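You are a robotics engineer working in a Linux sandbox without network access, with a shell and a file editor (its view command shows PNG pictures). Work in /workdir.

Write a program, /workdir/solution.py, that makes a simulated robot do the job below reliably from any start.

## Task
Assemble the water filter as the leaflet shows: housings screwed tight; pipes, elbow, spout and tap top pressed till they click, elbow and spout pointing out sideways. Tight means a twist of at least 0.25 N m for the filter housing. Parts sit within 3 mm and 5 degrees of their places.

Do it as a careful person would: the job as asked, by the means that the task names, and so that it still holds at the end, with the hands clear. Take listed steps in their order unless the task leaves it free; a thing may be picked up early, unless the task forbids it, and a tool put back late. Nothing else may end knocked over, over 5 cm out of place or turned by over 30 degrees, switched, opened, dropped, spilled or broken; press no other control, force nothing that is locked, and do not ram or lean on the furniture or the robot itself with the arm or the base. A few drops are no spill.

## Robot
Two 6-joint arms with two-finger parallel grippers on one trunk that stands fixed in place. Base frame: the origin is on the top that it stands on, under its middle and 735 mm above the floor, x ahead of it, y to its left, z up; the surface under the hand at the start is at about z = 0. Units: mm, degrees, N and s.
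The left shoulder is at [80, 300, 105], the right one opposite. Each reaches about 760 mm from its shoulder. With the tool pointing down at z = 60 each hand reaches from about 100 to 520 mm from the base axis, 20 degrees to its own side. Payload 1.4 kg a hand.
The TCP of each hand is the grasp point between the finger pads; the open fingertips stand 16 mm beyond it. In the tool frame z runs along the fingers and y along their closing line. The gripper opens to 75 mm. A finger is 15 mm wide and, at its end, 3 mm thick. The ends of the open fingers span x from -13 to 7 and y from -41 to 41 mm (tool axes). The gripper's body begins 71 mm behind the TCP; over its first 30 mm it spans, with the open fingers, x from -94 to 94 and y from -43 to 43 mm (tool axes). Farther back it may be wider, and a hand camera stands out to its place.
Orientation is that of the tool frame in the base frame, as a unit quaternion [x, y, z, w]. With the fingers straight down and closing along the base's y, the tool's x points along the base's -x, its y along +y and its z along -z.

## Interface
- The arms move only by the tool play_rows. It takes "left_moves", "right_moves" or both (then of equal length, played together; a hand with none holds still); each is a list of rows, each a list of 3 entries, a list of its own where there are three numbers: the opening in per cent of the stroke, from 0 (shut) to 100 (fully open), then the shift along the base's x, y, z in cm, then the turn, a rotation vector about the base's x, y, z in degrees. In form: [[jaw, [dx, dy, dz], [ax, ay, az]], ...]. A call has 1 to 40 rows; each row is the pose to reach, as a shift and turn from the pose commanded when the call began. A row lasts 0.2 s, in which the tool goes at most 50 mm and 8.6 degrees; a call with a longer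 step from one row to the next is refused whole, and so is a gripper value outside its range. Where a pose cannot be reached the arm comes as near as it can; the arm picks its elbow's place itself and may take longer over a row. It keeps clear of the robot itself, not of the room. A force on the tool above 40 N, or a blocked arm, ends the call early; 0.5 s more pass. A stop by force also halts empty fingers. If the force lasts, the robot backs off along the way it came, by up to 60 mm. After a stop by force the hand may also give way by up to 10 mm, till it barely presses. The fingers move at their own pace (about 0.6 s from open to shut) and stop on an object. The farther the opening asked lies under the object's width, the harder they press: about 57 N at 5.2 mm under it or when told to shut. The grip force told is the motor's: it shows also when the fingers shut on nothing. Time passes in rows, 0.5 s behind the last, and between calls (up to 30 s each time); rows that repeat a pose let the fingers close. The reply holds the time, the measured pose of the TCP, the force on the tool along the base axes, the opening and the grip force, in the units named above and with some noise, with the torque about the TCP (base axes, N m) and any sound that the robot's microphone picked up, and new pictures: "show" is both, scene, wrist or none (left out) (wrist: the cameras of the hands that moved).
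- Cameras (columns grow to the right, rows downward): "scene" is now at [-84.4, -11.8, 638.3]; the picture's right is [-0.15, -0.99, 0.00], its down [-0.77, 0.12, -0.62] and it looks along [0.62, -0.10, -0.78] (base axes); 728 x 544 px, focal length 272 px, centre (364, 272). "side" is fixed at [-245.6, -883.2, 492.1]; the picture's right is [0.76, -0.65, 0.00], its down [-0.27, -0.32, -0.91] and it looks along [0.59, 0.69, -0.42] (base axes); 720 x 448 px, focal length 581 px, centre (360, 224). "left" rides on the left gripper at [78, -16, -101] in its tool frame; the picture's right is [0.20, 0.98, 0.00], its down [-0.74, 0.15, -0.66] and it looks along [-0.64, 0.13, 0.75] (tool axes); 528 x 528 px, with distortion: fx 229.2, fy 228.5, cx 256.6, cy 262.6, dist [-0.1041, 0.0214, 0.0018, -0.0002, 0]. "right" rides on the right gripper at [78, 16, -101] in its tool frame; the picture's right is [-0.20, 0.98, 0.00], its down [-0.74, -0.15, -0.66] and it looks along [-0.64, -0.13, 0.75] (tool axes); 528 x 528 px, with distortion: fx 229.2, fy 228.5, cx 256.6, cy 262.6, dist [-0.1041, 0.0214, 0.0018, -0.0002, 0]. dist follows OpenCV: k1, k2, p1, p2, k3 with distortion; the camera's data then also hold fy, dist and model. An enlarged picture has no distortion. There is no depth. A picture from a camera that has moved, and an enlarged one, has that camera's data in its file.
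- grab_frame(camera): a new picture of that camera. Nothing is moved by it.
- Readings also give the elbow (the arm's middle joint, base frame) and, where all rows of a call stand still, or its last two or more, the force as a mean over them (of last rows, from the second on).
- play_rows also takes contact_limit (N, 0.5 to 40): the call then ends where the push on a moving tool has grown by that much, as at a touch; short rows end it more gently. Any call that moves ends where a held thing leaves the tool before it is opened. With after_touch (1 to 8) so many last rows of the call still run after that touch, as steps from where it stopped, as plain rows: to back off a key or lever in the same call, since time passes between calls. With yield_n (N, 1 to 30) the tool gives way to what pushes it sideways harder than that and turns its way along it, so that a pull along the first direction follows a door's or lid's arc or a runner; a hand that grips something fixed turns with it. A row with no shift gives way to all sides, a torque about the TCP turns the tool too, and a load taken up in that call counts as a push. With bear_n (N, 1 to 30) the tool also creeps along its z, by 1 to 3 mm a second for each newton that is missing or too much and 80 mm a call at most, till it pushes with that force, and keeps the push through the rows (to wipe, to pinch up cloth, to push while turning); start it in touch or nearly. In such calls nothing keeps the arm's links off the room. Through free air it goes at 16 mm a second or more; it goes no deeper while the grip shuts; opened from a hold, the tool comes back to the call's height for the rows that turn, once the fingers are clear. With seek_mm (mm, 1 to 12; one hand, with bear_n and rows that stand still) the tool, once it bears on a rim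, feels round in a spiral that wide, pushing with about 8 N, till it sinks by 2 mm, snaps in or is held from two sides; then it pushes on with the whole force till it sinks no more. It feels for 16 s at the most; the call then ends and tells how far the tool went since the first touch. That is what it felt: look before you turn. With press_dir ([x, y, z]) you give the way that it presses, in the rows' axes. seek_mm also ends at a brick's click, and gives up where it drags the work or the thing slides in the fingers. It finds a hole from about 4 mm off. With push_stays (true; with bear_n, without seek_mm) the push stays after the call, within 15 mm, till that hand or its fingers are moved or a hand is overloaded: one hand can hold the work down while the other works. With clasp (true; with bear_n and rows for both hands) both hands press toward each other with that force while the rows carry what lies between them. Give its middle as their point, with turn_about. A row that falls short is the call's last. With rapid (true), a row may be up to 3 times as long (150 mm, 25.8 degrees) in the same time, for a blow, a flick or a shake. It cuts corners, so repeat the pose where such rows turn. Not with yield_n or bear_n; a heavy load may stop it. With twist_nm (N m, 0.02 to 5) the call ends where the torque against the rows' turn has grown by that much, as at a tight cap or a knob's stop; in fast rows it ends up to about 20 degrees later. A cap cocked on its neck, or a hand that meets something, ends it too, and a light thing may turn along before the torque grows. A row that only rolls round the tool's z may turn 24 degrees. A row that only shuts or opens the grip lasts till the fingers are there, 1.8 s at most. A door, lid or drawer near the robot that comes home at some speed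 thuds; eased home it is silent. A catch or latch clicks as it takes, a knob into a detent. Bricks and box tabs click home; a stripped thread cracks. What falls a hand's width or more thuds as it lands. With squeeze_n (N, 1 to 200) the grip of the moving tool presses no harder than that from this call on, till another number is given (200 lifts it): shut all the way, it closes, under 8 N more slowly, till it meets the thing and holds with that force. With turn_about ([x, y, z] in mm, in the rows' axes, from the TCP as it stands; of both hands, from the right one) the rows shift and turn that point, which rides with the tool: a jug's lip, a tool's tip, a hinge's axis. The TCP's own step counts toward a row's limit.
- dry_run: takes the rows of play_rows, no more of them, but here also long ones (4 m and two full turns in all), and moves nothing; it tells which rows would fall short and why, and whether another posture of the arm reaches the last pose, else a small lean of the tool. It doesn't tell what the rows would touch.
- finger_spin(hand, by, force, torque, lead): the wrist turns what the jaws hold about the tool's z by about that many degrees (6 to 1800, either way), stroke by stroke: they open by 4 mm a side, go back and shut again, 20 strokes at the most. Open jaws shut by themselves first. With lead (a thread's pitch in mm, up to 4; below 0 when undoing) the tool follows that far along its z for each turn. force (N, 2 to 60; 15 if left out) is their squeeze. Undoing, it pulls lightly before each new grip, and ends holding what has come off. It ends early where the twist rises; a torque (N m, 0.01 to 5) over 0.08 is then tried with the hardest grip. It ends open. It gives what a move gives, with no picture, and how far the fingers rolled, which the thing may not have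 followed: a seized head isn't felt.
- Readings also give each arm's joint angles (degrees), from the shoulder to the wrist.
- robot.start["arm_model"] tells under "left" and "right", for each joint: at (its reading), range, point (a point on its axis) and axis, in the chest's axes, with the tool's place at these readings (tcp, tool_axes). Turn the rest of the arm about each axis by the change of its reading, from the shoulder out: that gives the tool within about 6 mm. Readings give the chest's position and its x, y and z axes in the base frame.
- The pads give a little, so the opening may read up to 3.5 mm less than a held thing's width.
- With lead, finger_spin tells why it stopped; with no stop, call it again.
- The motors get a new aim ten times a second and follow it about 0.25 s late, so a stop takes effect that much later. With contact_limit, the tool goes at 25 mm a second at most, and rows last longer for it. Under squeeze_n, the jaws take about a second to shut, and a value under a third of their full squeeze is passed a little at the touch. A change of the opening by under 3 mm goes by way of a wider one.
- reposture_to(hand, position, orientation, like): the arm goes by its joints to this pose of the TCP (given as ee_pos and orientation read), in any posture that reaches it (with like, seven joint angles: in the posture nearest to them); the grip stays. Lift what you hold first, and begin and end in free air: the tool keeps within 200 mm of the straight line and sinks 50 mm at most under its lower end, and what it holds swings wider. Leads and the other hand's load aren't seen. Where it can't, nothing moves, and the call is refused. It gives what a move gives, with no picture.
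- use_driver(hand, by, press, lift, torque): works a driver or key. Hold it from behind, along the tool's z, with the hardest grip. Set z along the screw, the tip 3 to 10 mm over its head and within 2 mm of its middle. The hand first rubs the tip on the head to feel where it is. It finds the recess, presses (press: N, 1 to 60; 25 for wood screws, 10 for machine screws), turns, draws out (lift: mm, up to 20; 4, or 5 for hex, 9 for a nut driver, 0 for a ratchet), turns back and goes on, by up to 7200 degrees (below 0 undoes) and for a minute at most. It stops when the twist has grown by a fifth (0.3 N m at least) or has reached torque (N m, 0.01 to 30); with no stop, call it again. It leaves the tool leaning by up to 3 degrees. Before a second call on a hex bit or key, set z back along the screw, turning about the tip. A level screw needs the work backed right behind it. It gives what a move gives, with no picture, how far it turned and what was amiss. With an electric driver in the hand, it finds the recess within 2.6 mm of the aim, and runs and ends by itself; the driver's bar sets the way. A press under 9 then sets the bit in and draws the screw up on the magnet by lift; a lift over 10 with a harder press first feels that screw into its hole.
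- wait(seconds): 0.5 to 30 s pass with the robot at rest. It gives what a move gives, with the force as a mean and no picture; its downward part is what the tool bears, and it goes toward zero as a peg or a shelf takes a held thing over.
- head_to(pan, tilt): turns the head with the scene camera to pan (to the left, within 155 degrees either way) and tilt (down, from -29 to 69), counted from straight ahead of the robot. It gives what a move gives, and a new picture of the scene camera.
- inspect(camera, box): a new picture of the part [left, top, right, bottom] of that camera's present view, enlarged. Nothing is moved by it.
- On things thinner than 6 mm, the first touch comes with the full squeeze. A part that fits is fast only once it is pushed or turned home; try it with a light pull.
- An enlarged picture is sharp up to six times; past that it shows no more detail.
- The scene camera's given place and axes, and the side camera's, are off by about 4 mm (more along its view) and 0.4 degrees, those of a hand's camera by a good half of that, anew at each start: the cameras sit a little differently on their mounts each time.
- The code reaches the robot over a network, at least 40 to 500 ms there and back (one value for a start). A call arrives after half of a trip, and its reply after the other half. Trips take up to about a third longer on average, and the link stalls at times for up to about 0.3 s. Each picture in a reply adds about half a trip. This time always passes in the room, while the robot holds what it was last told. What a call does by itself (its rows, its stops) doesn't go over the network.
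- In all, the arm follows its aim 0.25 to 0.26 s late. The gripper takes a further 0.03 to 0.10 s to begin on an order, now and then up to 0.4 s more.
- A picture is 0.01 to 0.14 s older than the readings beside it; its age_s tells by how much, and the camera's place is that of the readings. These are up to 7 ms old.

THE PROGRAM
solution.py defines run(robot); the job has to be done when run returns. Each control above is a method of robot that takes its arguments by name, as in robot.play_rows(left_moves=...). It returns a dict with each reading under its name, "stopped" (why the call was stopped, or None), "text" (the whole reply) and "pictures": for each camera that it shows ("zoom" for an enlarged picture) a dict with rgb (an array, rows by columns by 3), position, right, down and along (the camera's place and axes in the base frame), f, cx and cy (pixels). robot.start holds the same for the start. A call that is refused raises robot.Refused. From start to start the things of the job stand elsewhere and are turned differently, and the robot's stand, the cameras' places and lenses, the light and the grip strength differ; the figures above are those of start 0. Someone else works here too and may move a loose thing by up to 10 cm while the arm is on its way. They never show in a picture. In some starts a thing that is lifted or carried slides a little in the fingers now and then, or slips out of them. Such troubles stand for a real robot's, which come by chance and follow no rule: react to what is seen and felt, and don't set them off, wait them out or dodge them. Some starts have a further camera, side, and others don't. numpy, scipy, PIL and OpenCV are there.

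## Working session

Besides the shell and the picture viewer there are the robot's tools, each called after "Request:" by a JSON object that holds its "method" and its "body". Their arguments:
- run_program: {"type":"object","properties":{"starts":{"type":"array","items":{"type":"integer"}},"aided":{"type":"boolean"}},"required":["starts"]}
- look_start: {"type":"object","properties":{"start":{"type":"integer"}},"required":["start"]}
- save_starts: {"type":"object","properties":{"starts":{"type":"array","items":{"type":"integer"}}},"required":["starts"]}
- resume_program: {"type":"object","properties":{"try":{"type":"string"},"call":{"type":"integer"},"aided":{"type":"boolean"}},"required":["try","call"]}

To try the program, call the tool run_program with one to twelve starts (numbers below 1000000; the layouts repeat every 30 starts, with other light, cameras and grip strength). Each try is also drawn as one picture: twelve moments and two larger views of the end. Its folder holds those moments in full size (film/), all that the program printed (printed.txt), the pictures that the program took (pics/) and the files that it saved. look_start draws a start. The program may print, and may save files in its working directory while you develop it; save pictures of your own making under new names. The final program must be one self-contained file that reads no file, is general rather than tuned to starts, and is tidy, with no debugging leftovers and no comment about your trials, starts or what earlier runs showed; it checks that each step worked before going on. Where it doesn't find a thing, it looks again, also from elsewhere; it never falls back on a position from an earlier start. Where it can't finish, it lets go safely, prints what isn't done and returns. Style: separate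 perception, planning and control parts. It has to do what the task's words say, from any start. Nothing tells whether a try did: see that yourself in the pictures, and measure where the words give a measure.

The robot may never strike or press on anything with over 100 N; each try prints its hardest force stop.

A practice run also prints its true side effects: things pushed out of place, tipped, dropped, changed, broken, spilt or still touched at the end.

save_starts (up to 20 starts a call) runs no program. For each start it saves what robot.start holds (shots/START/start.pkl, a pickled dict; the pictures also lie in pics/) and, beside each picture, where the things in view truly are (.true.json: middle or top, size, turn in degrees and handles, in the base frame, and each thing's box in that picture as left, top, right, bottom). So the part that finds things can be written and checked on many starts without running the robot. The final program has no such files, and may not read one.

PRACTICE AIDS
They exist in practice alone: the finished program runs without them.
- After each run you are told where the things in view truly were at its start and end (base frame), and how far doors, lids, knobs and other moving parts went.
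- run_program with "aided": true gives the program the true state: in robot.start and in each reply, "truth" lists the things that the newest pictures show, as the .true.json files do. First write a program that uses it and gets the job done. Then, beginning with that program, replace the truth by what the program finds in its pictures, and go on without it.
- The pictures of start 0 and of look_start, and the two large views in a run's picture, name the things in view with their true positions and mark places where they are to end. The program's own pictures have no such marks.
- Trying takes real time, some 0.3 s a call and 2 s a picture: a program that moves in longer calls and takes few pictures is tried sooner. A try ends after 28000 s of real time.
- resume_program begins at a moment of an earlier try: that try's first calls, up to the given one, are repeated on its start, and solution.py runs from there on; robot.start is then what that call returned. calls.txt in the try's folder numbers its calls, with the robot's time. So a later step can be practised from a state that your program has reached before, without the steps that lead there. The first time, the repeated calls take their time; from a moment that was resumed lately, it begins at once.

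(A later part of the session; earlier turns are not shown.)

```bash
cd /workdir; cat src/s60_grasps.py
```

```text
from s50_calibration import *  #DEV

# ======================================================================================
# PLANNING, GRASPS: how a part can be held, and by which route it gets to its place.
# Costs are pure numbers; putting a part down and taking it anew costs REGRASP.
# ======================================================================================

NEVER = 1e3
REGRASP = 7.0
PLAY = 13.0
LIFT = 38.0
SPINS = 24
PARKED = np.array([0.0, -28.0, 68.0, 50.0, 0.0, 0.0]) * DEG
# The fingertips may brush the table: plans take their spheres to be this much higher over it than they are.
BRUSH = 2.8 * FINGERTIPS


def opening_for(width):
    return np.minimum(width + PLAY, FULL_OPENING)


def pinches(kind):
    """Tool poses (part frame) that put a grip line between the pads, with the widths, the lengths held,
    and a cost where only the pads' corner holds it, or only their end holds the heavy spout."""
    small = kind.shape.reach < 40
    angles = np.arange(0, 360, 7.5 if small else 15.0) * DEG
    for a, b, half, closing in kind.grips:
        a, b = (np.array([0.0, 0.0, p]) if np.isscalar(p) else np.array(p, float) for p in (a, b))
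        axis, length = unit(b - a), norm(b - a)
        if closing is not None:
            closings = [closing, -closing]
        elif kind.is_round:
            closings = [EY]
        else:
            closings = turn(2, np.arange(0, 360, 15 if kind is PIPE else 30) * DEG)[:, :3, 0] @ frame_along(axis).T
        stops = [length / 2] if length < 15 else np.linspace(5.0, length - 5.0, 2 + int(length / 32))
        depths = (14.5, 12.0, 8.0) if length < 15 else (11.0, 7.0, 3.0) if kind is SPOUT else (12.0, 4.0)
        pads = [(max(-4.0, (FINGER_FRONT + finger_back(z)) / 2), z) for z in depths]
        pads += [(3.8, 13.6), (-6.2, 13.6)] * (kind in (RING, TRIM))
        line = a + np.arange(0.25, length, 0.5)[:, None] * axis
        for y, stop, (pad_x, pad_z) in itertools.product(closings, stops, pads):
            z = -np.outer(np.cos(angles), axis) + np.outer(np.sin(angles), np.cross(y, axis))
            T = pose(np.stack([np.cross(y, z), np.tile(y, (len(z), 1)), z], -1), a + stop * axis) @ shift(x=-pad_x, z=-pad_z)
            x, _, deep = np.moveaxis(apply(inverse(T), line), -1, 0)
            held = ((np.abs(deep) < FINGER_TIP - 0.8) & (x < FINGER_FRONT - 1.2) & (x > finger_back(deep) + 1.2)).sum(1) / 2
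            count, weak = (held > 1.4).sum(), abs(pad_x + 1.2) > 4.5 or (kind is SPOUT and pad_z > 10.0)
            yield T[held > 1.4], np.full(count, 2.0 * half), held[held > 1.4], np.full(count, 1.5 * weak)


class Grasps:
    """Ways to hold a part: T (tool in the part's frame), width, cost, and how far the hand backs off to be clear."""

    def __init__(self, T, width, cost, back):
        self.T, self.width, self.cost, self.back = T, width, cost, back

    def __len__(self):
        return len(self.T)

    def subset(self, keep):
        return Grasps(self.T[keep], self.width[keep], self.cost[keep], self.back[keep])

    def plus(self, T, width, back):
        return Grasps(np.r_[self.T, [T]], np.r_[self.width, width], np.r_[self.cost, 0.0], np.r_[self.back, back])


@functools.lru_cache(maxsize=None)
def grasps_of(kind, hand):
    T, width, held, extra = (np.concatenate(v) for v in zip(*pinches(kind)))
    body = Obstacles([kind.body])
    lever = norm(np.cross(T[:, :3, 1], apply(T, np.array([0.0, 0.0, 8.0])) - kind.shape.skin.mean(0)))
    grasps = Grasps(T, width, 14.0 / (held + 2.0) + lever / (20.0 + 2.0 * held) + 8.0 / width + extra, np.full(len(T), NEVER))

    def gaps(some, opening, back):
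        points = apply(some.T @ shift(z=-back), hand_points(hand, opening))
        return body.gaps(points, HAND[:, 3] + (HAND[:, 2] < -30) * HAND[:, 5]).min(1)

    # Held from its top, the spout has its hook right before the camera.
    seeing = (kind is not SPOUT) | (body.gaps(apply(T, CAMERA_AT[hand]), far=60.0) > 45.0) & (T[:, 2, 2] > -0.8)
    grasps = grasps.subset(seeing & (gaps(grasps, grasps.width, 0.0) > -1.0))
    for back in np.arange(0.0, 100.0, 9.0):
        todo = np.nonzero(grasps.back == NEVER)[0]
        some = grasps.subset(todo)
        gap = gaps(some, opening_for(some.width), back)
        grasps.back[todo] = np.where(gap < 3.0, np.inf, np.where((gap > 13.0) & (back > 20.0), back, NEVER))
    return grasps.subset(grasps.back < NEVER)


def reach_cost(margin):
    """From the room that the joints have left."""
    return np.where(margin > 2.5 * DEG, 2.5 * ramp(margin, 14 * DEG, 2.5 * DEG) ** 2, NEVER)


class Surroundings:
    """What one arm, and the part that it holds, must keep clear of. slack eases the margins, in mm and in degrees.
    more: further solids. other_joints: how the other arm stands."""

    def __init__(self, world, arms, hand, without=(), slack=0.0, more=(), other_joints=PARKED):
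        self.hand, self.arm, self.world, self.slack = hand, arms[hand].kinematics(), world, np.array([slack, min(slack, 3.0)])
        neighbour = arm_solid(other(hand), other_joints)
        self.all = Obstacles(world.obstacles(without).solids + [neighbour, *more])
        self.body = Obstacles(s.grown(-4.0) if isinstance(s, Rods) else s for s in ROBOT_SOLIDS + [neighbour])
        self.floors, self.things = Obstacles(world.floors), Obstacles(s for s in self.all.solids if s not in world.floors)
        self.strays = Obstacles(world.fixed + [part.solid() for part in world.loose() if part not in without])
        self.tall = Obstacles(part.solid() for part in world.standing(without)
                              if part.kind is HOUSING or (part.kind in CARTRIDGES and part.place is None))

    def eased(self, millimetres, degrees):
        twin = copy.copy(self)
        twin.slack = self.slack + (millimetres, degrees)
        return twin

    def solve(self, tools):
        q, margin = self.arm.solve(tools)
        return q, margin + self.slack[1] * DEG

    def shunned_cost(self, tools):
        cost = np.zeros(len(tools))
        for T in self.world.shunned:
            alike = np.einsum("nij,ij->n", tools[:, :3, :3], T[:3, :3]) > 1.0 + 2.0 * math.cos(25 * DEG)
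            cost += 5.0 * (alike & (norm(tools[:, :3, 3] - T[:3, 3]) < 25.0))
        return cost

    def hand_gaps(self, tools, opening):
        points, radii = apply(tools, hand_points(self.hand, opening)), HAND[:, 3] + HAND[:, 5]
        gaps = np.minimum(self.things.gaps(points, radii), self.floors.gaps(points + BRUSH[:, None] * EZ, radii))
        return np.minimum(gaps, self.body.gaps(points, HAND[:, 3] + SELF_MARGINS)).min(-1) + self.slack[0]

    def above_floor(self, tool, opening):
        """A pose of the tool, raised if need be till the hand no more than touches the table, and whether it was."""
        gap = self.floors.gaps(apply(tool, hand_points(self.hand, opening)), HAND[:, 3]).min()
        return lifted(tool, np.clip(-0.5 - gap, 0.0, 8.0) * EZ), gap < 1.0

    def arm_gaps(self, q):
        """The room round the arm, and between the hand and the arm's own upper link."""
        frames = self.arm.frames(q)
        points = arm_points(frames)
        gaps = np.minimum(self.all.gaps(points, ARM[:, 4]), self.body.gaps(points, ARM[:, 4] + 15.0)).min(-1)
        own = apply(inverse(frames[1]) @ frames[6], hand_points(self.hand, 50.0)[HAND_SAMPLE])
        return np.minimum(gaps, UPPER_ARM.gaps(own, (HAND[:, 3] + SELF_MARGINS)[HAND_SAMPLE]).min(-1)) + 2.0 * self.slack[0]

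    def load_gaps(self, q, points):
        """The room between the points of a carried part and the arm's own upper link."""
        return UPPER_ARM.gaps(apply(inverse(self.arm.frames(q)[1]), points), 16.0).min(-1) + 2.0 * self.slack[0]

    def blind_cost(self, tools, points):
        """For tall things that stand between the hand's camera and points."""
        eyes = apply(tools, CAMERA_AT[self.hand])
        sight = eyes[:, None] + np.linspace(0.0, 0.85, 8)[:, None] * (points - eyes)[:, None]
        return 4.0 * ramp(self.tall.gaps(sight).min(-1), 14.0, -4.0)


UPPER_ARM = Obstacles([Rods.of([rod(-25, 264, 28, ANY)])])


class Options:
    """The ways in which one hand can take or leave a part at one station. A candidate is a grasp with a pose of
    the part. Its cost is hopeful until it has been checked against the surroundings.
    rise: the way out of the station. leeway: how far above the station the part may be let go."""

    def __init__(self, around, kind, grasps, station, poses, ids, extra=0.0, rise=LIFT * EZ, seated=False, leeway=0.0):
        self.around, self.kind, self.grasps, self.station, self.rise, self.seated = around, kind, grasps, station, rise, seated
        tools = station @ poses @ grasps.T[ids]
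        q, margin = around.solve(tools)
        stretch = ramp(norm(tools[:, :2, 3] - ARM_FOOT[around.hand][:2]), 380.0, 700.0)
        cost = reach_cost(margin) + extra + 2.0 * stretch + around.shunned_cost(tools)
        self.kept = np.nonzero(cost < NEVER)[0]
        self.poses, self.ids, self.q, self.cost = poses, ids[self.kept], q[self.kept].astype(np.float32), cost[self.kept]
        self.checked, self.leeway = np.zeros(len(self.ids), bool), leeway

    def part_pose(self, k):
        return self.station @ self.poses[self.kept[k]]

    def tool(self, k):
        return self.part_pose(k) @ self.grasps.T[self.ids[k]]

    def by_grasp(self):
        costs = np.full(len(self.grasps), NEVER, np.float32)
        np.minimum.at(costs, self.ids, self.cost)
        return costs

    def best_for(self, grasp):
        return int(np.where(self.ids == grasp, self.cost, np.inf).argmin())

    def check(self, other_costs, count=60):
        """Checks the most promising candidates: the hand open on its way in, and shut while it raises the part."""
        total = np.where(self.checked, np.inf, self.cost + other_costs[self.ids])
        some = np.argsort(total)[:count]
        some = some[~self.checked[some]]
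        self.checked[some] = True
        around, tools, grasps = self.around, self.tool(some), self.grasps.subset(self.ids[some])
        rises = self.rise * np.linspace(0.0, 1.0, 2 + int(norm(self.rise) / 30))[1:, None]
        keys = np.stack([lifted(tools, self.leeway * EZ) @ shift(z=-grasps.back * share) for share in (0.0, 0.4, 1.0)]
                        + [lifted(tools, rise) for rise in rises])
        q, margin = around.solve(keys)
        margin = np.where(np.abs(q - q[0]).max((0, 2)) < 70 * DEG, margin, 0.0)
        self.cost[some] += np.maximum(reach_cost(margin[[2, -1]].min(0) + 1.0 * DEG) - reach_cost(margin[0]), 0.0)
        fine = self.cost[some] < NEVER
        some, keys, q, width = some[fine], keys[:, fine], q[:, fine], grasps.width[fine]
        shut = np.r_[keys[:1], keys[3:]]
        gaps = np.minimum(around.hand_gaps(keys[:3], opening_for(width)).min(0), around.hand_gaps(shut, width).min(0))
        gaps = np.minimum(gaps, around.arm_gaps(q[[0, 2, -1]]).min(0) - 5.0)
        hulls = apply(self.part_pose(some), self.kind.hull) + np.r_[np.zeros((1, 3)), rises[:1] / 2, rises][:, None, None]
        gaps = np.minimum(gaps, around.load_gaps(q[[0, -1]], hulls[[0, -1]]).min(0))
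        carried = (around.strays if self.seated else around.all).gaps(hulls, far=5.0)
        scraped = (np.minimum(carried[0], 0.0) - carried[1:]).max((0, 2)) > 2.0
        self.cost[some] += np.where((gaps < -0.5) | scraped, NEVER, 2.5 * ramp(gaps, 5.0, -0.5) ** 2)
        self.cost[some] += around.blind_cost(keys[0], self.part_pose(some)[:, :3, 3])


def every_way(kind, grasps, spins=SPINS):
    """All pairs of a grasp and a move that leaves the part looking the same."""
    equals = kind.equals(spins)
    return np.repeat(equals, len(grasps), 0), np.tile(np.arange(len(grasps)), len(equals))


def floor_gaps(hand, tools, width):
    """How far the open hand stays above z = 0."""
    heights = (hand_points(hand, opening_for(width)) @ tools[:, 2, :3, None])[..., 0] + tools[:, 2, 3:]
    return (heights + BRUSH - HAND[:, 3] - HAND[:, 5]).min(1)


def set_on_floor(kind, T):
    return lifted(T, -apply(T, kind.corners)[..., 2].min(-1)[..., None] * EZ)


@functools.lru_cache(maxsize=None)
def resting_poses(kind):
    return [set_on_floor(kind, rest @ pose(position=-kind.shape.middle)) for rest in kind.rests]


def floor_ways(kind, hand, grasps, rest, leaving):
    """The ways to take a part that rests on z = 0, or to leave it there; it may then be let go leaning
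    by half the angle that would tip it over. Returns the part's poses, the grasps and extra costs."""
    equals, ids = every_way(kind, grasps, 12 if abs(rest[2, 2]) < 0.9 else SPINS)
    poses = rest @ equals
    tools = poses @ grasps.T[ids]
    likely = (tools[:, 2, 2] < -0.1) & (np.abs(tools[:, 2, 1]) < 0.55)
    poses, ids, tools = poses[likely], ids[likely], tools[likely]
    extra = np.where(floor_gaps(hand, tools, grasps.width[ids]) > 0.0, 0.0, NEVER)
    skin = apply(rest, kind.shape.skin)
    feet, heading = skin[skin[:, 2] < 1.2] - skin.mean(0), unit(tools[:, :3, 2] * (1, 1, 0) + 1e-9 * EX)
    tipping = np.arctan2((feet @ -heading.T).max(0), skin[:, 2].mean())
    for lean in np.array([5.0, 11.0, 18.0, 26.0, 34.0]) * DEG if leaving else ():
        some = np.nonzero((extra == NEVER) & (lean < 0.55 * tipping))[0]
        if len(some):
            tilts = pose(Rotation.from_rotvec(np.cross(heading[some], -EZ) * lean).as_matrix())
            leaning = set_on_floor(kind, tilts @ poses[some])
            fine = floor_gaps(hand, leaning @ grasps.T[ids[some]], grasps.width[ids[some]]) > 1.0
            poses[some[fine]], extra[some[fine]] = leaning[fine], 0.5 + 3.0 * lean / tipping[some[fine]]
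    fine = extra < NEVER
    return poses[fine], ids[fine], extra[fine]


def free_spots(world, radius, without):
    """Level places with room round them, spread over the reach of both arms."""
    x, y = np.meshgrid(np.arange(130.0, 520.0, 15.0), world.board[1, 3] + np.arange(-570.0, 571.0, 15.0))
    cells = np.stack([x.ravel(), y.ravel(), np.zeros(x.size)], 1)
    cells[:, 2] = world.floor(cells)
    level = (world.floor(cells[:, None] + radius * circle(np.eye(3), 12)) == cells[:, 2:]).all(1)
    cells = cells[level & (np.abs(cells[:, 1] - world.board[1, 3]) < TABLE_HALF_WIDTH - radius - 30.0)]
    things = Obstacles(solid for solid in world.obstacles(without).solids if solid not in world.floors)
    room = things.gaps(cells + 6.0 * EZ, radius, far=45.0)
    headroom = things.gaps(cells + 110.0 * EZ, far=130.0)
    spots = []
    for aim in ((330, 0), (210, 0), (430, 0), (320, 140), (320, -140), (340, 320), (340, -320), (260, 480), (260, -480)):
        score = np.where(room > 8.0, room + 0.4 * headroom, -NEVER) - 0.5 * norm(cells[:, :2] - aim)
        if len(score) and score.max() > -40.0 and all(norm(cells[score.argmax()] - spot) > 45.0 for spot in spots):
            spots.append(cells[score.argmax()])
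    return spots


def seating_cost(hand, kind, tools, place):
    """Seating is easier where the camera looks down on the place, but past a long part, and the hand pushes straight."""
    camera, axis = apply(tools, CAMERA_AT[hand]) - place[:3, 3], place[:3, 2]
    blind = ramp(unit(camera) @ axis, 0.55, 0.1) + 1.5 * ramp(norm(np.cross(camera, axis)), 65.0, 25.0) * (kind.shape.reach > 45.0)
    return 3.0 * blind + (1.0 + tools[:, :3, 2] @ axis) * (3.0 if kind.finish == "click" else 1.0)


def overhang_cost(hand, kind, grasps, slack):
    """Fingertips that reach down beside a pin would land on the rim of its hole."""
    tips = apply(grasps.T, hand_points(hand, grasps.width)[:, FINGERTIPS])[..., 2] - HAND[FINGERTIPS, 3]
    room = tips.min(1) + kind.leeway - kind.entry
    return np.where(room > 1.0 - 0.7 * slack, 1.5 * ramp(room, 4.0, 1.0), NEVER) * kind.pinned


class Leg:
    """One carry: a hand takes the part by a grasp and leaves it at a station."""

    def __init__(self, grasp, take, leave, cost, final):
        self.hand, self.cost, self.final, self.slack = leave.around.hand, cost, final, leave.around.slack[0]
        self.T, self.width, self.back = leave.grasps.T[grasp], leave.grasps.width[grasp], leave.grasps.back[grasp]
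        k = leave.best_for(grasp)
        self.target, self.rise, self.seated = leave.part_pose(k), leave.rise, leave.seated
        if take is not None:
            self.source, self.lift = take.part_pose(take.best_for(grasp)), take.rise


class Router:
    """Finds the cheapest route for a part: straight to its place, or by way of stops at which it is taken anew.
    Without a place, any stop is the goal. holding: (hand, grasp, width, back) if the part is in a hand."""

    def __init__(self, world, arms, part, place, holding=None, ignoring=(), favour=None, slack=0.0):
        self.world, self.part, self.kind, self.place = world, part, part.kind, place
        self.around = {hand: Surroundings(world, arms, hand, [part, *ignoring], slack) for hand in HANDS}
        self.grasps = {hand: grasps_of(part.kind, hand) for hand in HANDS}
        self.first, self.last, self.stops, self.start = {}, {}, [], {}
        if holding:
            self.grasps[holding[0]] = self.grasps[holding[0]].plus(*holding[1:])
        for hand, grasps in self.grasps.items():
            self.start[hand] = np.full(len(grasps), NEVER, np.float32)
            if holding:
                self.start[hand][-1] = 0.0 if hand == holding[0] else NEVER
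            else:
                self.first[hand] = self.first_options(hand, favour)
            if place is not None:
                self.last[hand] = self.seat_options(hand, place)

    def first_options(self, hand, favour):
        """favour: (hand, joints) from which the part has already been looked at."""
        kind, grasps, T = self.kind, self.grasps[hand], self.part.T
        poses, ids = every_way(kind, grasps)
        likely = (T[2, :3] @ (poses[:, :3, :3] @ grasps.T[ids, :3, 2:3]))[:, 0] < 0.3
        socketed = T[2, 2] > 0.9 and (self.world.base_solids()[0].distance(T[None, :3, 3])[0] < 12.0
                                      or self.world.socket_under(self.part) is not None)
        options = Options(self.around[hand].eased(1.0, 0.0), kind, grasps, T, poses[likely], ids[likely], seated=socketed,
                          rise=max(LIFT, socketed * kind.hover) * EZ)
        if favour:
            options.cost += 2.5 * (ramp(np.abs(options.q - favour[1]).max(1), 0.15, 0.7) if hand == favour[0] else 1.0)
        return options

    def seat_options(self, hand, place):
        kind, grasps, around = self.kind, self.grasps[hand], self.around[hand]
        poses, ids = every_way(kind, grasps)
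        extra = seating_cost(hand, kind, place @ poses @ grasps.T[ids], place) + overhang_cost(hand, kind, grasps, around.slack[0])[ids]
        return Options(around, kind, grasps, place, poses, ids, extra, kind.hover * place[:3, 2], True, kind.leeway)

    def add_stops(self):
        """A stop is (options for leaving, options for taking), each for both hands."""
        kind, world, without = self.kind, self.world, [self.part] * (self.place is not None)
        spots = free_spots(world, min(kind.shape.reach + 6.0, 56.0), without)
        things = Obstacles(solid for solid in world.obstacles(without).solids if solid not in world.floors)
        arounds = [self.around, {hand: around.eased(0.0, -4.0) for hand, around in self.around.items()}]
        for rest, shaky in zip(resting_poses(kind), kind.shaky):
            ways = [{hand: floor_ways(kind, hand, self.grasps[hand], rest, leaving) for hand in HANDS} for leaving in (1, 0)]
            yaws = [0.0] if kind.is_round and abs(rest[2, 2]) > 0.9 else np.arange(12) * 30 * DEG
            for spot, yaw in itertools.product(spots, yaws):
                station = pose(position=spot) @ turn(2, yaw)
                hull = apply(station @ rest, kind.hull)
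                if things.gaps(hull).min() < 12.0 or np.ptp(world.floor(hull)) or not world.on_table(hull, 30.0).all():
                    continue
                self.stops.append([{hand: Options(around[hand], kind, self.grasps[hand], station, *way[hand])
                                    for hand in HANDS} for way, around in zip(ways, arounds)])
                for options in self.stops[-1][0].values():
                    options.cost += shaky
        for socket in world.sockets(kind) if self.place is not None else []:
            spare = kind is SPOUT or norm(socket[:3, 3] - self.place[:3, 3]) > 15.0
            if spare and set(world.intruders(kind, socket)) <= {self.part}:
                for yaw in [0.0] if kind is PIPE else np.arange(12) * 30 * DEG:
                    options = {hand: self.seat_options(hand, socket @ turn(2, yaw)) for hand in HANDS}
                    self.stops.append([options, options])

    def search(self, rounds):
        """The first leg of the cheapest route, checking only what the cheapest routes so far rely on."""
        tables = {(way, hand): np.array([stop[way][hand].by_grasp() for stop in self.stops]).reshape(-1, len(grasps))
                  for way in (0, 1) for hand, grasps in self.grasps.items()}
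        for _ in range(rounds):
            legs, cost = self.cheapest(tables)
            if cost >= NEVER:
                return None
            sound = True
            for hand, grasp, take, leave, before, after in legs:
                for (options, stop), way, rest in ((take, 1, after), (leave, 0, before)):
                    if options is not None and not options.checked[options.best_for(grasp)]:
                        options.check(rest)
                        sound = False
                        if stop is not None:
                            tables[way, hand][stop] = options.by_grasp()
                            tables[1 - way, hand][stop] = self.stops[stop][1 - way][hand].by_grasp()
            if sound:
                _, grasp, take, leave, _, _ = legs[0]
                return Leg(grasp, take[0], leave[0], cost, leave[1] is None)
        return None

    def cheapest(self, tables):
        """Dynamic programming backward from the place, over up to three stops."""
        last = {hand: self.last[hand].by_grasp() if self.last else np.full(len(self.grasps[hand]), NEVER) for hand in HANDS}
        holding, lying = [last], []
        for _ in range(3 if self.stops else 0):
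            takes = [(tables[1, hand] + self.grasps[hand].cost + holding[-1][hand]).min(1) for hand in HANDS]
            lying.append(REGRASP + np.min(takes, 0) * bool(self.last))
            holding.append({hand: np.minimum(last[hand], (tables[0, hand] + lying[-1][:, None]).min(0)) for hand in HANDS})
        takes = {hand: (self.first[hand].by_grasp() if self.first else self.start[hand]) + self.grasps[hand].cost for hand in HANDS}
        source, legs, cost = {hand: (self.first.get(hand), None) for hand in HANDS}, [], None
        while True:
            ahead = holding.pop()
            hand = min(HANDS, key=lambda h: (takes[h] + ahead[h]).min())
            grasp = int((takes[hand] + ahead[hand]).argmin())
            cost = float(takes[hand][grasp] + ahead[hand][grasp]) if cost is None else cost
            after = ahead[hand] + self.grasps[hand].cost
            if cost >= NEVER or last[hand][grasp] <= ahead[hand][grasp]:
                return legs + [(hand, grasp, source[hand], (self.last.get(hand), None), takes[hand], after)], cost
            stop = int((tables[0, hand][:, grasp] + lying.pop()).argmin())
            legs.append((hand, grasp, source[hand], (self.stops[stop][0][hand], stop), takes[hand], after))
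            if not self.last:
                return legs, cost
            takes = {h: tables[1, h][stop] + self.grasps[h].cost for h in HANDS}
            source = {h: (self.stops[stop][1][h], stop) for h in HANDS}

    def can_take(self):
        """Whether any grasp reaches the part where it lies."""
        for hand, options in self.first.items():
            while not options.checked.all() and not (options.cost[options.checked] < NEVER).any():
                options.check(self.grasps[hand].cost, 250)
        return any((options.cost[options.checked] < NEVER).any() for options in self.first.values())

    def set_down_anyhow(self, hand):
        """A leg that lets the held part go as low over a free spot as it can, in whatever attitude."""
        kind, grasps, steps = self.kind, self.grasps[hand], np.arange(12) * 30 * DEG
        tools = turn(2, steps)[:, None, None] @ turn(1, math.pi - steps[:6] / 2)[:, None] @ turn(2, steps)
        poses = set_on_floor(kind, tools.reshape(-1, 4, 4) @ inverse(grasps.T[-1]))
        poses[:, :2, 3] -= apply(poses, kind.shape.middle)[:, :2]
        poses[:, 2, 3] += 2.0 + np.maximum(4.0 - floor_gaps(hand, poses @ grasps.T[-1], np.full(len(poses), grasps.width[-1])), 0.0)
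        falls, legs = 0.2 * apply(poses, kind.shape.middle)[:, 2], []
        for spot in free_spots(self.world, kind.shape.reach + 6.0, []):
            options = Options(self.around[hand], kind, grasps, pose(position=spot), poses, np.full(len(poses), -1), falls)
            options.check(np.zeros(len(grasps)), len(poses))
            if (options.cost < NEVER).any():
                legs.append(Leg(-1, None, options, options.cost.min(), False))
        return min(legs, key=lambda leg: leg.cost, default=None)

    def best(self):
        if self.first and not self.can_take():
            return None
        direct = self.search(120) if self.last else None
        if direct is not None and direct.cost < REGRASP + 6.0:
            return direct
        self.add_stops()
        return self.search(250) or direct


class Stroke:
    """The best way to turn a housing clockwise in one grip: the hand, and its poses in the housing's frame."""

    STEP = 7.5 * DEG

    def __init__(self, world, arms, part):
        self.cost, count = NEVER, round(2 * math.pi / self.STEP)
        spins = turn(2, -np.arange(count) * self.STEP)
        for hand in HANDS:
            around, grasps = Surroundings(world, arms, hand, [part]), grasps_of(part.kind, hand)
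            grasps = grasps.subset((grasps.T[:, 2, 2] < -0.2) & (grasps.T[:, 2, 3] > 80.0))
            for T, width, back in zip(grasps.T, grasps.width, grasps.back):
                tools = part.T @ spins @ T
                q, margin = around.arm.solve(tools)
                free, shunned = margin > 4.0 * DEG, around.shunned_cost(tools)
                if free.any():
                    gaps = np.minimum(around.hand_gaps(tools[free], FULL_OPENING), around.arm_gaps(q[free]) - 5.0)
                    free[free] = gaps > 0.5
                for first, length in runs(free & (np.abs(np.roll(q, -1, 0) - q).max(1) < 3.0 * self.STEP), 22):
                    some = (first + np.arange(length)) % count
                    cost = 40.0 / length + 2.0 * (1.0 + T[2, 2]) + np.mean(reach_cost(margin[some])) + shunned[some].max()
                    ways_out = tools[some[[0, length // 2, -1]]] @ shift(z=-back)
                    if (cost < self.cost and around.arm.solve(ways_out[0])[1] > 0.5 * DEG
                            and around.hand_gaps(ways_out, FULL_OPENING).min() > 0.0):
                        self.hand, self.cost, self.width, self.back = hand, cost, width, back
                        self.T, self.angle = spins[first] @ T, (length - 1) * self.STEP


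def recentred(frame, start, end):
    """A frame shifted most of the way toward the upright axis about which the tool has turned."""
    move = inverse(frame) @ end @ inverse(start) @ frame
    turning = np.eye(2) - move[:2, :2]
    centre = np.linalg.solve(turning.T @ turning + 0.8 * np.eye(2), turning.T @ apply(move, 100.0 * EZ)[:2])
    return frame @ shift(*np.clip(centre, -4.0, 4.0))


def runs(mask, longest):
    """The stretches of a cyclic mask, as first index and length, cut to a longest length."""
    twice = np.r_[mask, mask, False]
    lengths = [min(longest, int(twice[first:].argmin())) for first in range(len(mask))]
    return [(first, length) for first, length in enumerate(lengths) if length > 3]


def blockers(world, arms, part, place, slack):
    """The loose parts, nearest first, without which a part would have a route."""
    spots = [part.middle] + ([] if place is None else [place[:3, 3]])
    distance = lambda other: min(other.solid().distance(np.array(spots)))
    near = sorted((other for other in world.loose() if other is not part and distance(other) < 220.0), key=distance)
    has_route = lambda gone: gone and Router(world, arms, part, place, ignoring=gone, slack=slack).best() is not None
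    if not has_route(near):
        return []
    for other in near[::-1]:
        fewer = [kept for kept in near if kept is not other]
        near = fewer if has_route(fewer) else near
    return near
```

```bash
cd /workdir; cat src/s80_eyes.py; cat src/s50_calibration.py
```

```text
from s70_arm import *  #DEV

# ======================================================================================
# PERCEPTION AT WORK: takes the pictures and keeps the world and the calibration up to date.
# ======================================================================================

# How far a part may lie from where it is thought to be in the fingers: along and about the tool's axes.
KNOWN_GRIP = ((0.6, 0.3, 0.6), (0.7, 1.5, 0.7))
FRESH_GRIP = ((2.0, 1.5, 2.0), (2.5, 4.0, 2.5))
SLIPPED_GRIP = ((5.0, 1.5, 5.0), (5.0, 8.0, 5.0))


def nudged_onto_edges(view, shape, T, screens, span):
    """A pose shifted across the line of sight, by up to span millimetres, to where its outline fits best."""
    middle = apply(T, shape.middle)
    while view.pixel_size(middle) < span / 22:
        view = view.halved()
    size = view.pixel_size(middle)
    steps = np.arange(-int(span / size) - 1, int(span / size) + 2)
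    shifts = np.array(list(itertools.product(steps, steps)))
    scores = Outline(view, shape, T, screens).search(shifts, view.edge_maps(2)) - 0.05 * (norm(shifts) * size / span) ** 2
    turning = view.T[:3, :3] @ np.cross(EZ, np.r_[shifts[scores.argmax()] / view.f, 0.0])
    return small_moves(np.r_[0, 0, 0, turning / DEG], view.eye) @ T


def slipped_poses(view, kind, frame, grip):
    """The likeliest poses of a part that has swung or slid between the pads."""
    view = view.halved()
    maps, shifts = view.edge_maps(2), np.array(list(itertools.product((-3, 0, 3), range(-6, 7, 3))))
    swings = itertools.product(range(-96, 97, 12), (-9, 0, 9), (-9, 0, 9), (0,) if kind.is_round else (-25, 0, 25))
    slides = itertools.product([0], range(-30, 31, 6), range(-18, 37, 6), [0])
    spins = itertools.product((-6, 0, 6), (-4, 4), (-4, 4), () if kind.is_round else range(0, 360, 15))
    tried = []
    for swing, x, z, spin in sorted({*swings, *slides, *spins}):
        T = frame @ shift(x, 0.0, z + 8.0) @ turn(1, swing * DEG) @ shift(z=-8.0) @ grip @ turn(2, spin * DEG)
        outline = Outline(view, kind.shape, T, (), 7.0)
        tried.append((outline.search(shifts, maps).max() * min(1.0, outline.share / 0.4), T))
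    tried.sort(key=lambda entry: -entry[0])
    return [nudged_onto_edges(view, kind.shape, T, (), 5.0) for _, T in tried[:4]]


class Eyes:
    def __init__(self, robot, arms, calibration):
        self.robot, self.arms, self.calibration = robot, arms, calibration
        self.world, self.white, self.head, self.correction = None, np.ones(3), None, np.eye(4)
        self.lenses = {hand: View(robot.start["pictures"][hand]) for hand in HANDS}
        self.lens_mounts = {hand: inverse(pose_from_reading(robot.start, hand)) @ self.lenses[hand].told for hand in HANDS}

    def arm_screens(self, hands=HANDS):
        return [arm_solid(hand, self.arms[hand].q) for hand in hands]

    def finger_screens(self, arm):
        tool = arm.tool
        return [finger.moved(tool) for finger in finger_screens(round(arm.width))]

    def close_screens(self, arm):
        """An arm as it truly stands, with its fingers in detail."""
        kinematics = arm.kinematics()
        return [arm_solid(arm.hand, arm.q + kinematics.offsets).subset(slice(-1)).moved(kinematics.footing)] + self.finger_screens(arm)

    def scene_view(self, picture):
        view = View(picture, self.white)
        view.T, view.screens = self.correction @ view.told, self.arm_screens()
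        return view

    def scene_zoom(self, corners):
        pixels = self.head.project(corners)
        low, high = pixels.min(0).clip(0, self.head.size - 40), pixels.max(0).clip(40, self.head.size)
        return self.scene_view(self.robot.inspect(camera="scene", box=[int(v) for v in (*low, *high)])["pictures"]["zoom"])

    def scene_tiles(self, board):
        """Enlarged views that cover the table."""
        tile = np.array(list(itertools.product((-150, 150), (-185, 185), (0, 50))))
        return [self.scene_zoom(tile + (board[0, 3] + x, board[1, 3] + y, 0)) for y in (470, 157, -157, -470) for x in (-125, 130)]

    def first_survey(self, tilt):
        """Turns the head to the board for good, and measures the board; returns views of the table."""
        board = rough_board(View(self.robot.head_to(pan=0.0, tilt=tilt)["pictures"]["scene"]))
        picture = self.robot.head_to(pan=math.degrees(math.atan2(board[1, 3], 640.0)), tilt=tilt)["pictures"]["scene"]
        self.white = white_balance(View(picture), board)
        self.head = self.scene_view(picture)
        tiles = self.scene_tiles(board)
        board, self.correction = measure_board(tiles, board)
        for view in tiles + [self.head]:
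            view.T = self.correction @ view.told
        self.world = World(board)
        return tiles

    def survey(self, tiles=None, on_base=False):
        """Looks the whole table over: finds the base, drops the parts that have gone, adds those that are missing."""
        world = self.world
        if tiles is None:
            self.head = self.scene_view(self.robot.grab_frame(camera="scene")["pictures"]["scene"])
            tiles = self.scene_tiles(world.board)
        if world.base is None or quality([Outline(v, BASE, world.base, world.screens(base=False)) for v in tiles], 3.0)[0] < 0.4:
            base = find_base(self.head, tiles, world)
            if base is None:
                raise Trouble("the base is not to be seen")
            world.set_base(base)
            self.calibration.loosen_base(2.0, 0.4)
        for part in world.loose():
            views = best_views(tiles, part.middle, part.kind.shape.reach, 1)
            screens = world.screens([part])
            if views and part.doubt != UNCLEAR and Outline(views[0], part.kind.shape, part.T, screens).share > 0.5:
                T = nudged_onto_edges(views[0], part.kind.shape, part.T, screens, 4.0)
                if quality([Outline(views[0], part.kind.shape, T, screens)], 2.0)[0] < FAINT * part.kind.sure:
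                    world.parts.remove(part)
        Finder(tiles, world).add_missing()
        if on_base:
            Finder(tiles, world, on_base).add_missing((world.base[:3, 3], 200.0))
        log("   tiles", [show("survey", v, [Outline(v, p.kind.shape, p.T, world.screens([p]), 6) for p in world.standing()]) for v in tiles][0])  #DEV
        log("survey", [f"{p.kind.name[:4]}{p.middle.round().astype(int).tolist()}{getattr(p, 'share', 0):.2f}".replace(" ", "") for p in world.loose()], "missing", [k.name for k in missing_parts(world)])  #DEV

    def wrist_view(self, arm, point=None, radius=0.0):
        """A picture from the hand: all of it, or enlarged round a point."""
        hand, lens = arm.hand, self.lenses[arm.hand]
        if point is None:
            reply = self.robot.grab_frame(camera=hand)
        else:
            lens.T = arm.camera_frame @ self.lens_mounts[hand]
            half = np.clip(radius / lens.pixel_size(point), 70.0, lens.size.min() / 2 - 1)
            centre = lens.project(point).clip(half, lens.size - half)
            reply = self.robot.inspect(camera=hand, box=[int(v) for v in (*(centre - half), *(centre + half))])
        if hand + "_ee_pos" in reply:
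            arm.note(reply)
        view = View(reply["pictures"][hand if point is None else "zoom"], self.white)
        self.calibration.move_on(hand, arm.q)
        self.place(view, arm)
        return view

    def place(self, view, arm):
        self.calibration.place_view(view, arm.hand, arm.posture)
        view.screens = self.finger_screens(arm) + self.arm_screens([other(arm.hand)])

    def sight(self, arm, view, shape, T, screens, own_spread=None, start=None, least=0.35, size_error=0.0):
        """Fits a thing that is expected at T, and learns from it. Returns its pose, or None if it does not fit."""
        centred = pose(position=shape.middle)
        expected = T @ centred
        slopes, firmness = self.calibration.expect(arm.hand, arm.posture, expected[:3, 3], own_spread)
        doubt = math.sqrt(np.linalg.eigvalsh(np.linalg.inv(firmness)[:3, :3]).max())
        if start is None:
            start = nudged_onto_edges(view, shape, T, screens, np.clip(3.0 * doubt, 5.0, 45.0))
        outlines_at = lambda M: [Outline(view, shape, M @ inverse(centred), screens)]
        widths = (8.0, 5.0, 3.0, 2.0, 1.3, 1.0) if doubt > 4.0 else (4.0, 2.5, 1.5, 1.0)
        seen, gained = fit_pose(start @ centred, outlines_at, expected, firmness, widths,
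                                depth_blur(view, expected[:3, 3], size_error))
        share, surprise = quality(outlines_at(seen))[0], difference(seen, expected)
        log("   sight", share, "chi", round(surprise @ firmness @ surprise), surprise[:3], surprise[3:] / DEG, show(f"sight {share:.2f}", view, outlines_at(seen)))  #DEV
        if share < least or surprise @ firmness @ surprise > 60.0:
            return None
        before = view.T
        base_step = self.calibration.learn(slopes, firmness, surprise, gained)
        self.world.set_base(nudged(self.world.base @ pose(position=BASE.middle), base_step) @ pose(position=-BASE.middle))
        self.place(view, arm)
        return view.T @ inverse(before) @ seen @ inverse(centred)

    def sight_base(self, arm, view, more_screens=()):
        """Returns whether the base is seen, be it some way off where it was, as far as it is in view at all."""
        screens = self.world.screens(base=False) + list(more_screens)
        if Outline(view, BASE, self.world.base, screens).lengths().sum() < 60.0:
            return True
        if self.sight(arm, view, BASE, self.world.base, screens, least=0.28 if more_screens else 0.35) is not None:
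            return True
        covariance = self.calibration.covariance.copy()
        self.calibration.loosen_base((10.0, 10.0, 1.0), (0.5, 0.5, 3.0))
        if self.sight(arm, view, BASE, self.world.base, screens, least=0.5) is not None:
            return True
        self.calibration.covariance = covariance
        return False

    def sight_fixture(self, arm, view, on_base, more_screens=()):
        """Returns whether the base is seen, or else the holders on the board."""
        if on_base:
            return self.sight_base(arm, view, more_screens)
        world = self.world
        screens = world.fixture_screens(on_base) + list(more_screens)
        seen = self.sight(arm, view, SOCKET_HOLDERS, world.board, screens, spread((2.5, 2.5, 1.0), (0.3, 0.3, 0.4)))
        world.holders = world.holders if seen is None else seen
        return seen is not None

    def sight_part(self, arm, part):
        """Looks at a loose part from close by. Returns how clearly it shows (1 and more is clear, 0 not at all),
        and its pose as the hand sees it; None if too much of it is hidden."""
        kind, world, socket = part.kind, self.world, self.world.socket_under(part)
        view = self.wrist_view(arm, part.middle, 1.15 * kind.shape.reach + (24.0 if socket is None else 55.0))
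        on_base, screens = world.over_base(part.middle), world.screens([part])
        if Outline(view, kind.shape, part.T, screens).share < 0.4:
            log("   hidden", show("hidden", view, [Outline(view, kind.shape, part.T, screens)]))  #DEV
            return None
        if socket is not None:
            local = inverse(world.fixture(on_base)) @ socket
            self.sight_fixture(arm, view, on_base)
            socket = world.fixture(on_base) @ local
        small = coarsened(view, 0.42)
        resting = Resting(small, kind, world, [part])
        if socket is None:
            T, share, evidence = resting.fit(nudged_onto_edges(small, kind.shape, part.T, screens, 12.0), 8.0, ((5.0, 3.0), (2.0, 1.0)))
        else:
            T, share, evidence = resting.socketed(socket, np.array([-15, 0, 15]))
        fits = Finder([small], world, on_base).candidates(kind, 2, (apply(part.T, search_shape(kind).middle), 45.0 if kind is SPOUT else 22.0), [part])
        log("   look", "prior", share, evidence, [f[1:] for f in fits])  #DEV
        fits += [(T, share, evidence + 0.15 * abs(evidence) + 2.0)] * bool(share > FAINT * kind.sure)
        if not fits:
            log("   not there", resting.shows_colour(part.T), show("not there", view, [Outline(view, kind.shape, part.T, screens)]))  #DEV
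            return 0.1 * resting.shows_colour(part.T), part.T
        T, share, _ = fit = max(fits, key=lambda fit: fit[2])
        if world.socket_under(Part(kind, T)) is None:
            T = self.refined(arm, view, kind, resting.levelled(fit)[0], screens)
        else:  #DEV
            log("   socketed", show(f"socketed {share:.2f}", view, [Outline(view, kind.shape, T, screens)]))  #DEV
        return share / kind.sure, min(T @ kind.equals(SPINS * 3), key=lambda C: norm(difference(C, part.T)[3:]))

    def refined(self, arm, view, kind, T, screens):
        """A resting part's pose from the full picture; the level of the table tells about the arm too."""
        lowest = apply(T, kind.corners)[apply(T, kind.corners)[:, 2].argmin()]
        sunk = 0.7 if abs(lowest[2] - self.world.floor(lowest)) < 1.0 else 2.5
        tilt = 0.7 if sunk < 1.0 and kind.apart(kind.levelled(T), T)[1] < 1.0 * DEG else 5.0
        seen = self.sight(arm, view, kind.shape, T, screens, spread((8.0, 8.0, sunk), (tilt, tilt, 5.0)), T, FAINT * kind.sure,
                          0.025 if kind.colour == CHROME else 0.008)
        return T if seen is None else seen

    def sight_held(self, arm, view, kind, grip, looseness):
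        """Fits the part in the fingers. grip: its pose in the camera's frame as last known.
        Returns the new one (the same while other things hide the part), or None if the part is not there."""
        shape, frame, screens = kind.shape, arm.camera_frame, self.world.screens()
        pivot, T = inverse(grip) @ shift(z=8.0), frame @ grip
        outlines_at = lambda M: [Outline(view, shape, M @ inverse(pivot), screens)]
        if outlines_at(T @ pivot)[0].share < 0.4 * Outline(view, shape, T).share:
            return grip

        def fitted(start, expected, looseness, handicap):
            firmness = information(*looseness, frame[:3, :3])
            M = fit_pose(start @ pivot, outlines_at, expected @ pivot, firmness, (6.0, 4.0, 2.5, 1.5, 1.0))[0]
            return quality(outlines_at(M), max(1.5, 0.3 / view.pixel_size(M[:3, 3])))[0] - handicap, M @ inverse(pivot)

        fits = [fitted(start, T, looseness, 0.0) for start in (T, nudged_onto_edges(view, shape, T, (), 3.0 * max(looseness[0])))]
        if max(share for share, _ in fits) < 0.85 * kind.sure:
            fits += [fitted(start, T, SLIPPED_GRIP, 0.06) for start in (T, nudged_onto_edges(view, shape, T, (), 8.0))]
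        if max(share for share, _ in fits) < 0.75 * kind.sure:
            fits += [fitted(start, start, SLIPPED_GRIP, 0.12) for start in slipped_poses(view, kind, frame, grip)]
        if len(fits) > 2: log("   slipped?", [f[0] for f in fits])  #DEV
        share, seen = max(fits, key=lambda fit: fit[0])
        d = difference(inverse(frame) @ seen @ pivot, grip @ pivot); log("   held", share, d[:3], d[3:] / DEG, show(f"held {share:.2f}", view, [Outline(view, shape, seen, screens)]))  #DEV
        return inverse(frame) @ seen if share > 0.42 * kind.sure else None

    def align(self, view, on_base, point, more_screens):
        """Shifts a view till the base, or else the board's holders, appear round a point where they are thought to be.
        Returns whether they are seen."""
        shape, T = BASE if on_base else SOCKET_HOLDERS, self.world.fixture(on_base)
        screens, centre = self.world.fixture_screens(on_base) + list(more_screens), pose(position=point)
        outlines_at = lambda M: [Outline(view, shape, M @ inverse(centre) @ T, screens)]
        start = nudged_onto_edges(view, shape, T, screens, 14.0) @ inverse(T) @ centre
        seen = fit_pose(start, outlines_at, centre, information(6.0, 0.5), (5.0, 3.0, 2.0, 1.3, 1.0))[0]
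        share, evidence = quality(outlines_at(seen))
        log("   aligned", share, evidence, difference(seen, centre)[:3], difference(seen, centre)[3:] / DEG)  #DEV
        view.T = centre @ inverse(seen) @ view.T
        return share > 0.42 and evidence > 12.0

    def sight_held_twice(self, arm, views, kind, grip):
        """Fits the part in the fingers to the hand's own view and to one from another side.
        Returns its pose in the camera's frame, or None if the second view does not show it."""
        shape, frame, screens = kind.shape, arm.camera_frame, self.world.screens()
        T, pivot = frame @ grip, inverse(grip) @ shift(z=8.0)
        outlines_at = lambda M: [Outline(view, shape, M @ inverse(pivot), screens) for view in views]
        depth, firmness = unit(T[:3, 3] - views[0].eye), information((3.5, 1.5, 3.5), (3.0, 5.0, 3.0), frame[:3, :3])
        fitted = lambda start: fit_pose(start @ pivot, outlines_at, T @ pivot, firmness, (4.0, 2.5, 1.5, 1.0, 1.0))[0]
        evidence = lambda M: quality(outlines_at(M))[1]
        seen = max((fitted(lifted(T, away * depth)) for away in (0.0, 2.0, -2.0, 4.5, -4.5)), key=evidence)
        if quality(outlines_at(seen)[1:])[0] < 0.8 * kind.sure:
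            starts = [lifted(T, away * depth) for away in (7.5, -7.5, 11.0, -11.0)]
            starts += [T @ pivot @ turn(axis, angle * DEG) @ inverse(pivot) for axis in range(3) for angle in (7.0, -7.0)]
            starts += [nudged_onto_edges(views[1], shape, T, screens, 12.0)]
            seen = max([seen] + [fitted(start) for start in starts], key=evidence)
        own, second = (quality([outline])[0] for outline in outlines_at(seen))
        N = seen @ inverse(pivot); d = difference(N, T); log("   TWICE", kind.name[:5], own, second, "along", d[:3] @ depth, self.world.base[:3, :3].T @ d[:3], self.world.base[:3, :3].T @ d[3:] / DEG, show(f"second {second:.2f}", views[1], [outlines_at(seen)[1], Outline(views[1], BASE, self.world.base, self.world.screens(base=False), 9)]))  #DEV
        return inverse(frame) @ seen @ inverse(pivot) if min(own, second) > 0.62 * kind.sure and second > 0.3 else None

    def sight_near(self, view, part, shift_mm, turn_deg, start=None, screens=()):
        """Fits a part close to where it is thought to be. Returns the share of its outline seen, and its pose."""
        shape, screens = part.kind.shape, self.world.screens([part]) + list(screens)
        centred = pose(position=shape.middle)
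        outlines_at = lambda M: [Outline(view, shape, M @ inverse(centred), screens)]
        M = fit_pose((part.T if start is None else start) @ centred, outlines_at, part.T @ centred,
                     information(shift_mm, turn_deg), (5.0, 3.0, 2.0, 1.3, 1.0))[0]
        return quality(outlines_at(M))[0], M @ inverse(centred)

    def turned_by(self, view, part):
        """By what angle a part that is fast in its socket points beside where it should; None if it is not seen."""
        resting = Resting(view, part.kind, self.world, [part])
        near, far = (resting.socketed(part.T, turns, information((0.5, 0.5, 0.8), (0.7, 0.7, 20.0)))
                     for turns in (np.arange(-18, 19, 4), np.arange(24, 340, 6)))
        T, share, _ = far if far[1] > near[1] + 0.13 else near
        outline = Outline(view, part.kind.shape, T, self.world.screens([part]))
        log("  TURNED", part.kind.name, share, outline.share, difference(T, part.T)[2], difference(T, part.T)[5] / DEG, show("turned", view, [outline]))  #DEV
        return difference(T, part.T)[5] if share > 0.8 * part.kind.sure and outline.share > 0.6 else None

    def sits_well(self, arm, part):
        """Whether a part that has been let go is seen in its place, and the pose in which it is seen best, if any."""
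        kind = part.kind
        view = self.wrist_view(arm, part.middle, max(kind.shape.reach + 15.0, 75.0))
        self.sight_base(arm, view)
        home_share, home = self.sight_near(view, part, (kind.play, kind.play, 0.6), (0.6, 0.6, 1.5))
        share, seen = max((self.sight_near(view, part, 4.0, 4.0, lifted(part.T, rise * EZ)) for rise in (0.0, 4.0, 9.0, kind.entry)),
                          key=lambda fit: fit[0])
        zs, zT = self.sight_near(view, part, (0.3, 0.3, 4.0), (0.3, 0.3, 3.0), seen)  #DEV
        off = lambda T: np.r_[self.world.base[:3, :3].T @ (apply(T, kind.shape.middle) - part.middle), kind.apart(T, part.T)[1] / DEG]  #DEV
        log("  SITS", kind.name[:5], home_share, off(home), "free", share, off(seen), "z", zs, off(zT)[2:], show("home", view, [Outline(view, kind.shape, home, self.world.screens([part]))]))  #DEV
        distance, angle = kind.apart(home, part.T)
        well = home_share > max(0.6 * kind.sure, share - 0.08) and distance < 1.7 + 1.4 * kind.play and angle < 4.0 * DEG
        return well, seen if share > FAINT * kind.sure else None
from s40_finding import *  #DEV

# ======================================================================================
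# PERCEPTION, CALIBRATION: where the hands truly are, learnt from what their cameras see.
# ======================================================================================

# For each arm, means and standard deviations in degrees and millimetres, six of each:
# zero offsets, flex per N m, play, gear errors, local errors, the arm's footing, the camera's mount.
ARM_ERRORS = np.array([
    [(0, 0.55, 0.3, 0, 0, 0), (1.1,) * 6],
    [(0, 0.02, 0.14, 0.15, 0.14, 0), (0.001, 0.08, 0.1, 0.2, 0.2, 0.001)],
    [(-0.25, -0.04, 0, 0, 0, -0.14), (0.07,) * 6],
    [(0, 0, 0, 0, -0.3, 0), (0.3,) * 6],
    [(0,) * 6, (0.1, 0.1, 0.12, 0.15, 0.15, 0.15)],
    [(0, 0, 0, 0, -0.6, 0), (7, 7, 2.5, 0.6, 0.8, 0.3)],
    [(0,) * 6, (2, 2, 2, 0.25, 0.25, 0.25)]], float)
MIDDLE_POSTURE = np.array([0.0, 0.0, 1.6, 1.0, 0.0, 0.0])
USUAL_TORQUES = np.array([0.0, 4.7, 5.6, 0.0, 0.0, 0.0])
CAMERA_AT = {hand: np.array([78.2, side, -100.3]) for hand, side in CAMERA_SIDE.items()}


def spread(shift_mm, turn_deg):
    """The covariance of a pose step."""
    return np.linalg.inv(information(shift_mm, turn_deg))


class Calibration:
    """A Kalman filter over the errors of both arms and the pose of the base.
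    A posture is (joint readings, by how many degrees the motors' aims lead them)."""

    def __init__(self):
        count = ARM_ERRORS[:, 0].size
        self.slots = {hand: np.arange(count) + k * count for k, hand in enumerate(HANDS)}
        self.base_slots = np.arange(6) + 2 * count
        self.state = np.r_[np.tile(ARM_ERRORS[:, 0].ravel(), 2), np.zeros(6)]
        self.covariance = np.diag(np.r_[np.tile(ARM_ERRORS[:, 1].ravel(), 2), np.zeros(6)] ** 2)
        self.seen_from = {hand: np.zeros(6) for hand in HANDS}

    def errors(self, hand):
        return self.state[self.slots[hand]].reshape(-1, 6)

    def local_share(self, hand, q):
        """How much of the error last seen still holds in another posture."""
        return math.exp(-norm(q - self.seen_from[hand]) / 0.6)

    def joint_errors(self, hand, posture, errors):
        q, lead = posture
        causes = np.array([np.ones(6), gravity_torques(hand, q) - USUAL_TORQUES, np.clip(lead, -1.0, 1.0),
                           np.sin(q - MIDDLE_POSTURE), np.full(6, self.local_share(hand, q))])
        return DEG * np.sum(errors[..., :5, :] * causes, -2)

    def footing(self, hand):
        return small_moves(self.errors(hand)[5], ARM_FOOT[hand])

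    def mount(self, hand):
        """The frame that the camera is truly fixed in, relative to the tool."""
        return small_moves(self.errors(hand)[6], CAMERA_AT[hand])

    def tool(self, hand, posture):
        return self.footing(hand) @ forward(hand, posture[0] + self.joint_errors(hand, posture, self.errors(hand)))

    def joints_for(self, hand, T, lead=np.zeros(6)):
        """The readings at which the tool truly has a pose."""
        q = true = solve_joints(hand, inverse(self.footing(hand)) @ T)[0]
        for _ in range(3):
            q = true - self.joint_errors(hand, (q, lead), self.errors(hand))
        return q

    def kinematics(self, hand):
        return Kinematics(hand, self.footing(hand), DEG * self.errors(hand)[0])

    def place_view(self, view, hand, posture):
        view.T = self.tool(hand, posture) @ self.mount(hand) @ inverse(forward(hand, posture[0])) @ view.told

    def sensitivity(self, hand, posture, point):
        """How a thing at a point seems to shift and turn for each of the filter's unknowns."""
        count, h = len(self.slots[hand]), 1e-3
        errors = self.errors(hand) + h * np.r_[np.zeros((1, count)), np.eye(count)].reshape(count + 1, -1, 6)
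        frames = (small_moves(errors[:, 5], ARM_FOOT[hand]) @ forward(hand, posture[0] + self.joint_errors(hand, posture, errors))
                  @ small_moves(errors[:, 6], CAMERA_AT[hand]))
        moves = frames[0] @ inverse(frames[1:])
        slopes = np.zeros((6, len(self.state)))
        slopes[:, self.slots[hand]] = np.c_[apply(moves, point) - point, log_rotation(moves[:, :3, :3])].T / h
        return slopes

    def move_on(self, hand, q):
        """Lets the local errors fade on the way to a new posture."""
        share, slots = self.local_share(hand, q), self.slots[hand][24:30]
        self.state[slots] *= share
        self.covariance[slots] *= share
        self.covariance[:, slots] *= share
        self.covariance[slots, slots] += (1 - share ** 2) * ARM_ERRORS[4, 1] ** 2
        self.seen_from[hand] = q

    def loosen_base(self, shift_mm, turn_deg):
        self.covariance[np.ix_(self.base_slots, self.base_slots)] += spread(shift_mm, turn_deg)

    def expect(self, hand, posture, point, own_spread=None):
        """Before a fit: the sensitivity, and how firmly the thing is expected where it is thought to be.
        Without a spread of its own, the thing is the base."""
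        slopes = self.sensitivity(hand, posture, point)
        if own_spread is None:
            slopes[:, self.base_slots], own_spread = np.eye(6), 0.0
        return slopes, np.linalg.inv(slopes @ self.covariance @ slopes.T + own_spread + spread(0.15, 0.04))

    def learn(self, slopes, firmness, surprise, gained):
        """After a fit: takes in by how much it moved the thing. Returns the step of the base."""
        gain = self.covariance @ slopes.T @ firmness
        self.state += gain @ surprise
        self.covariance -= gain @ (np.linalg.inv(firmness) - np.linalg.inv(firmness + gained)) @ gain.T
        step = self.state[self.base_slots].copy()
        self.state[self.base_slots] = 0.0
        return step


class Kinematics:
    """One arm with its lasting errors, good for many poses at once."""

    def __init__(self, hand, footing, offsets):
        self.hand, self.footing, self.offsets = hand, footing, offsets

    def solve(self, T):
        return solve_joints(self.hand, inverse(self.footing) @ T, self.offsets)

    def frames(self, q):
        return [self.footing @ frame for frame in link_frames(self.hand, q + self.offsets)]

    def tool(self, q):
        return self.footing @ forward(self.hand, q + self.offsets)
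```

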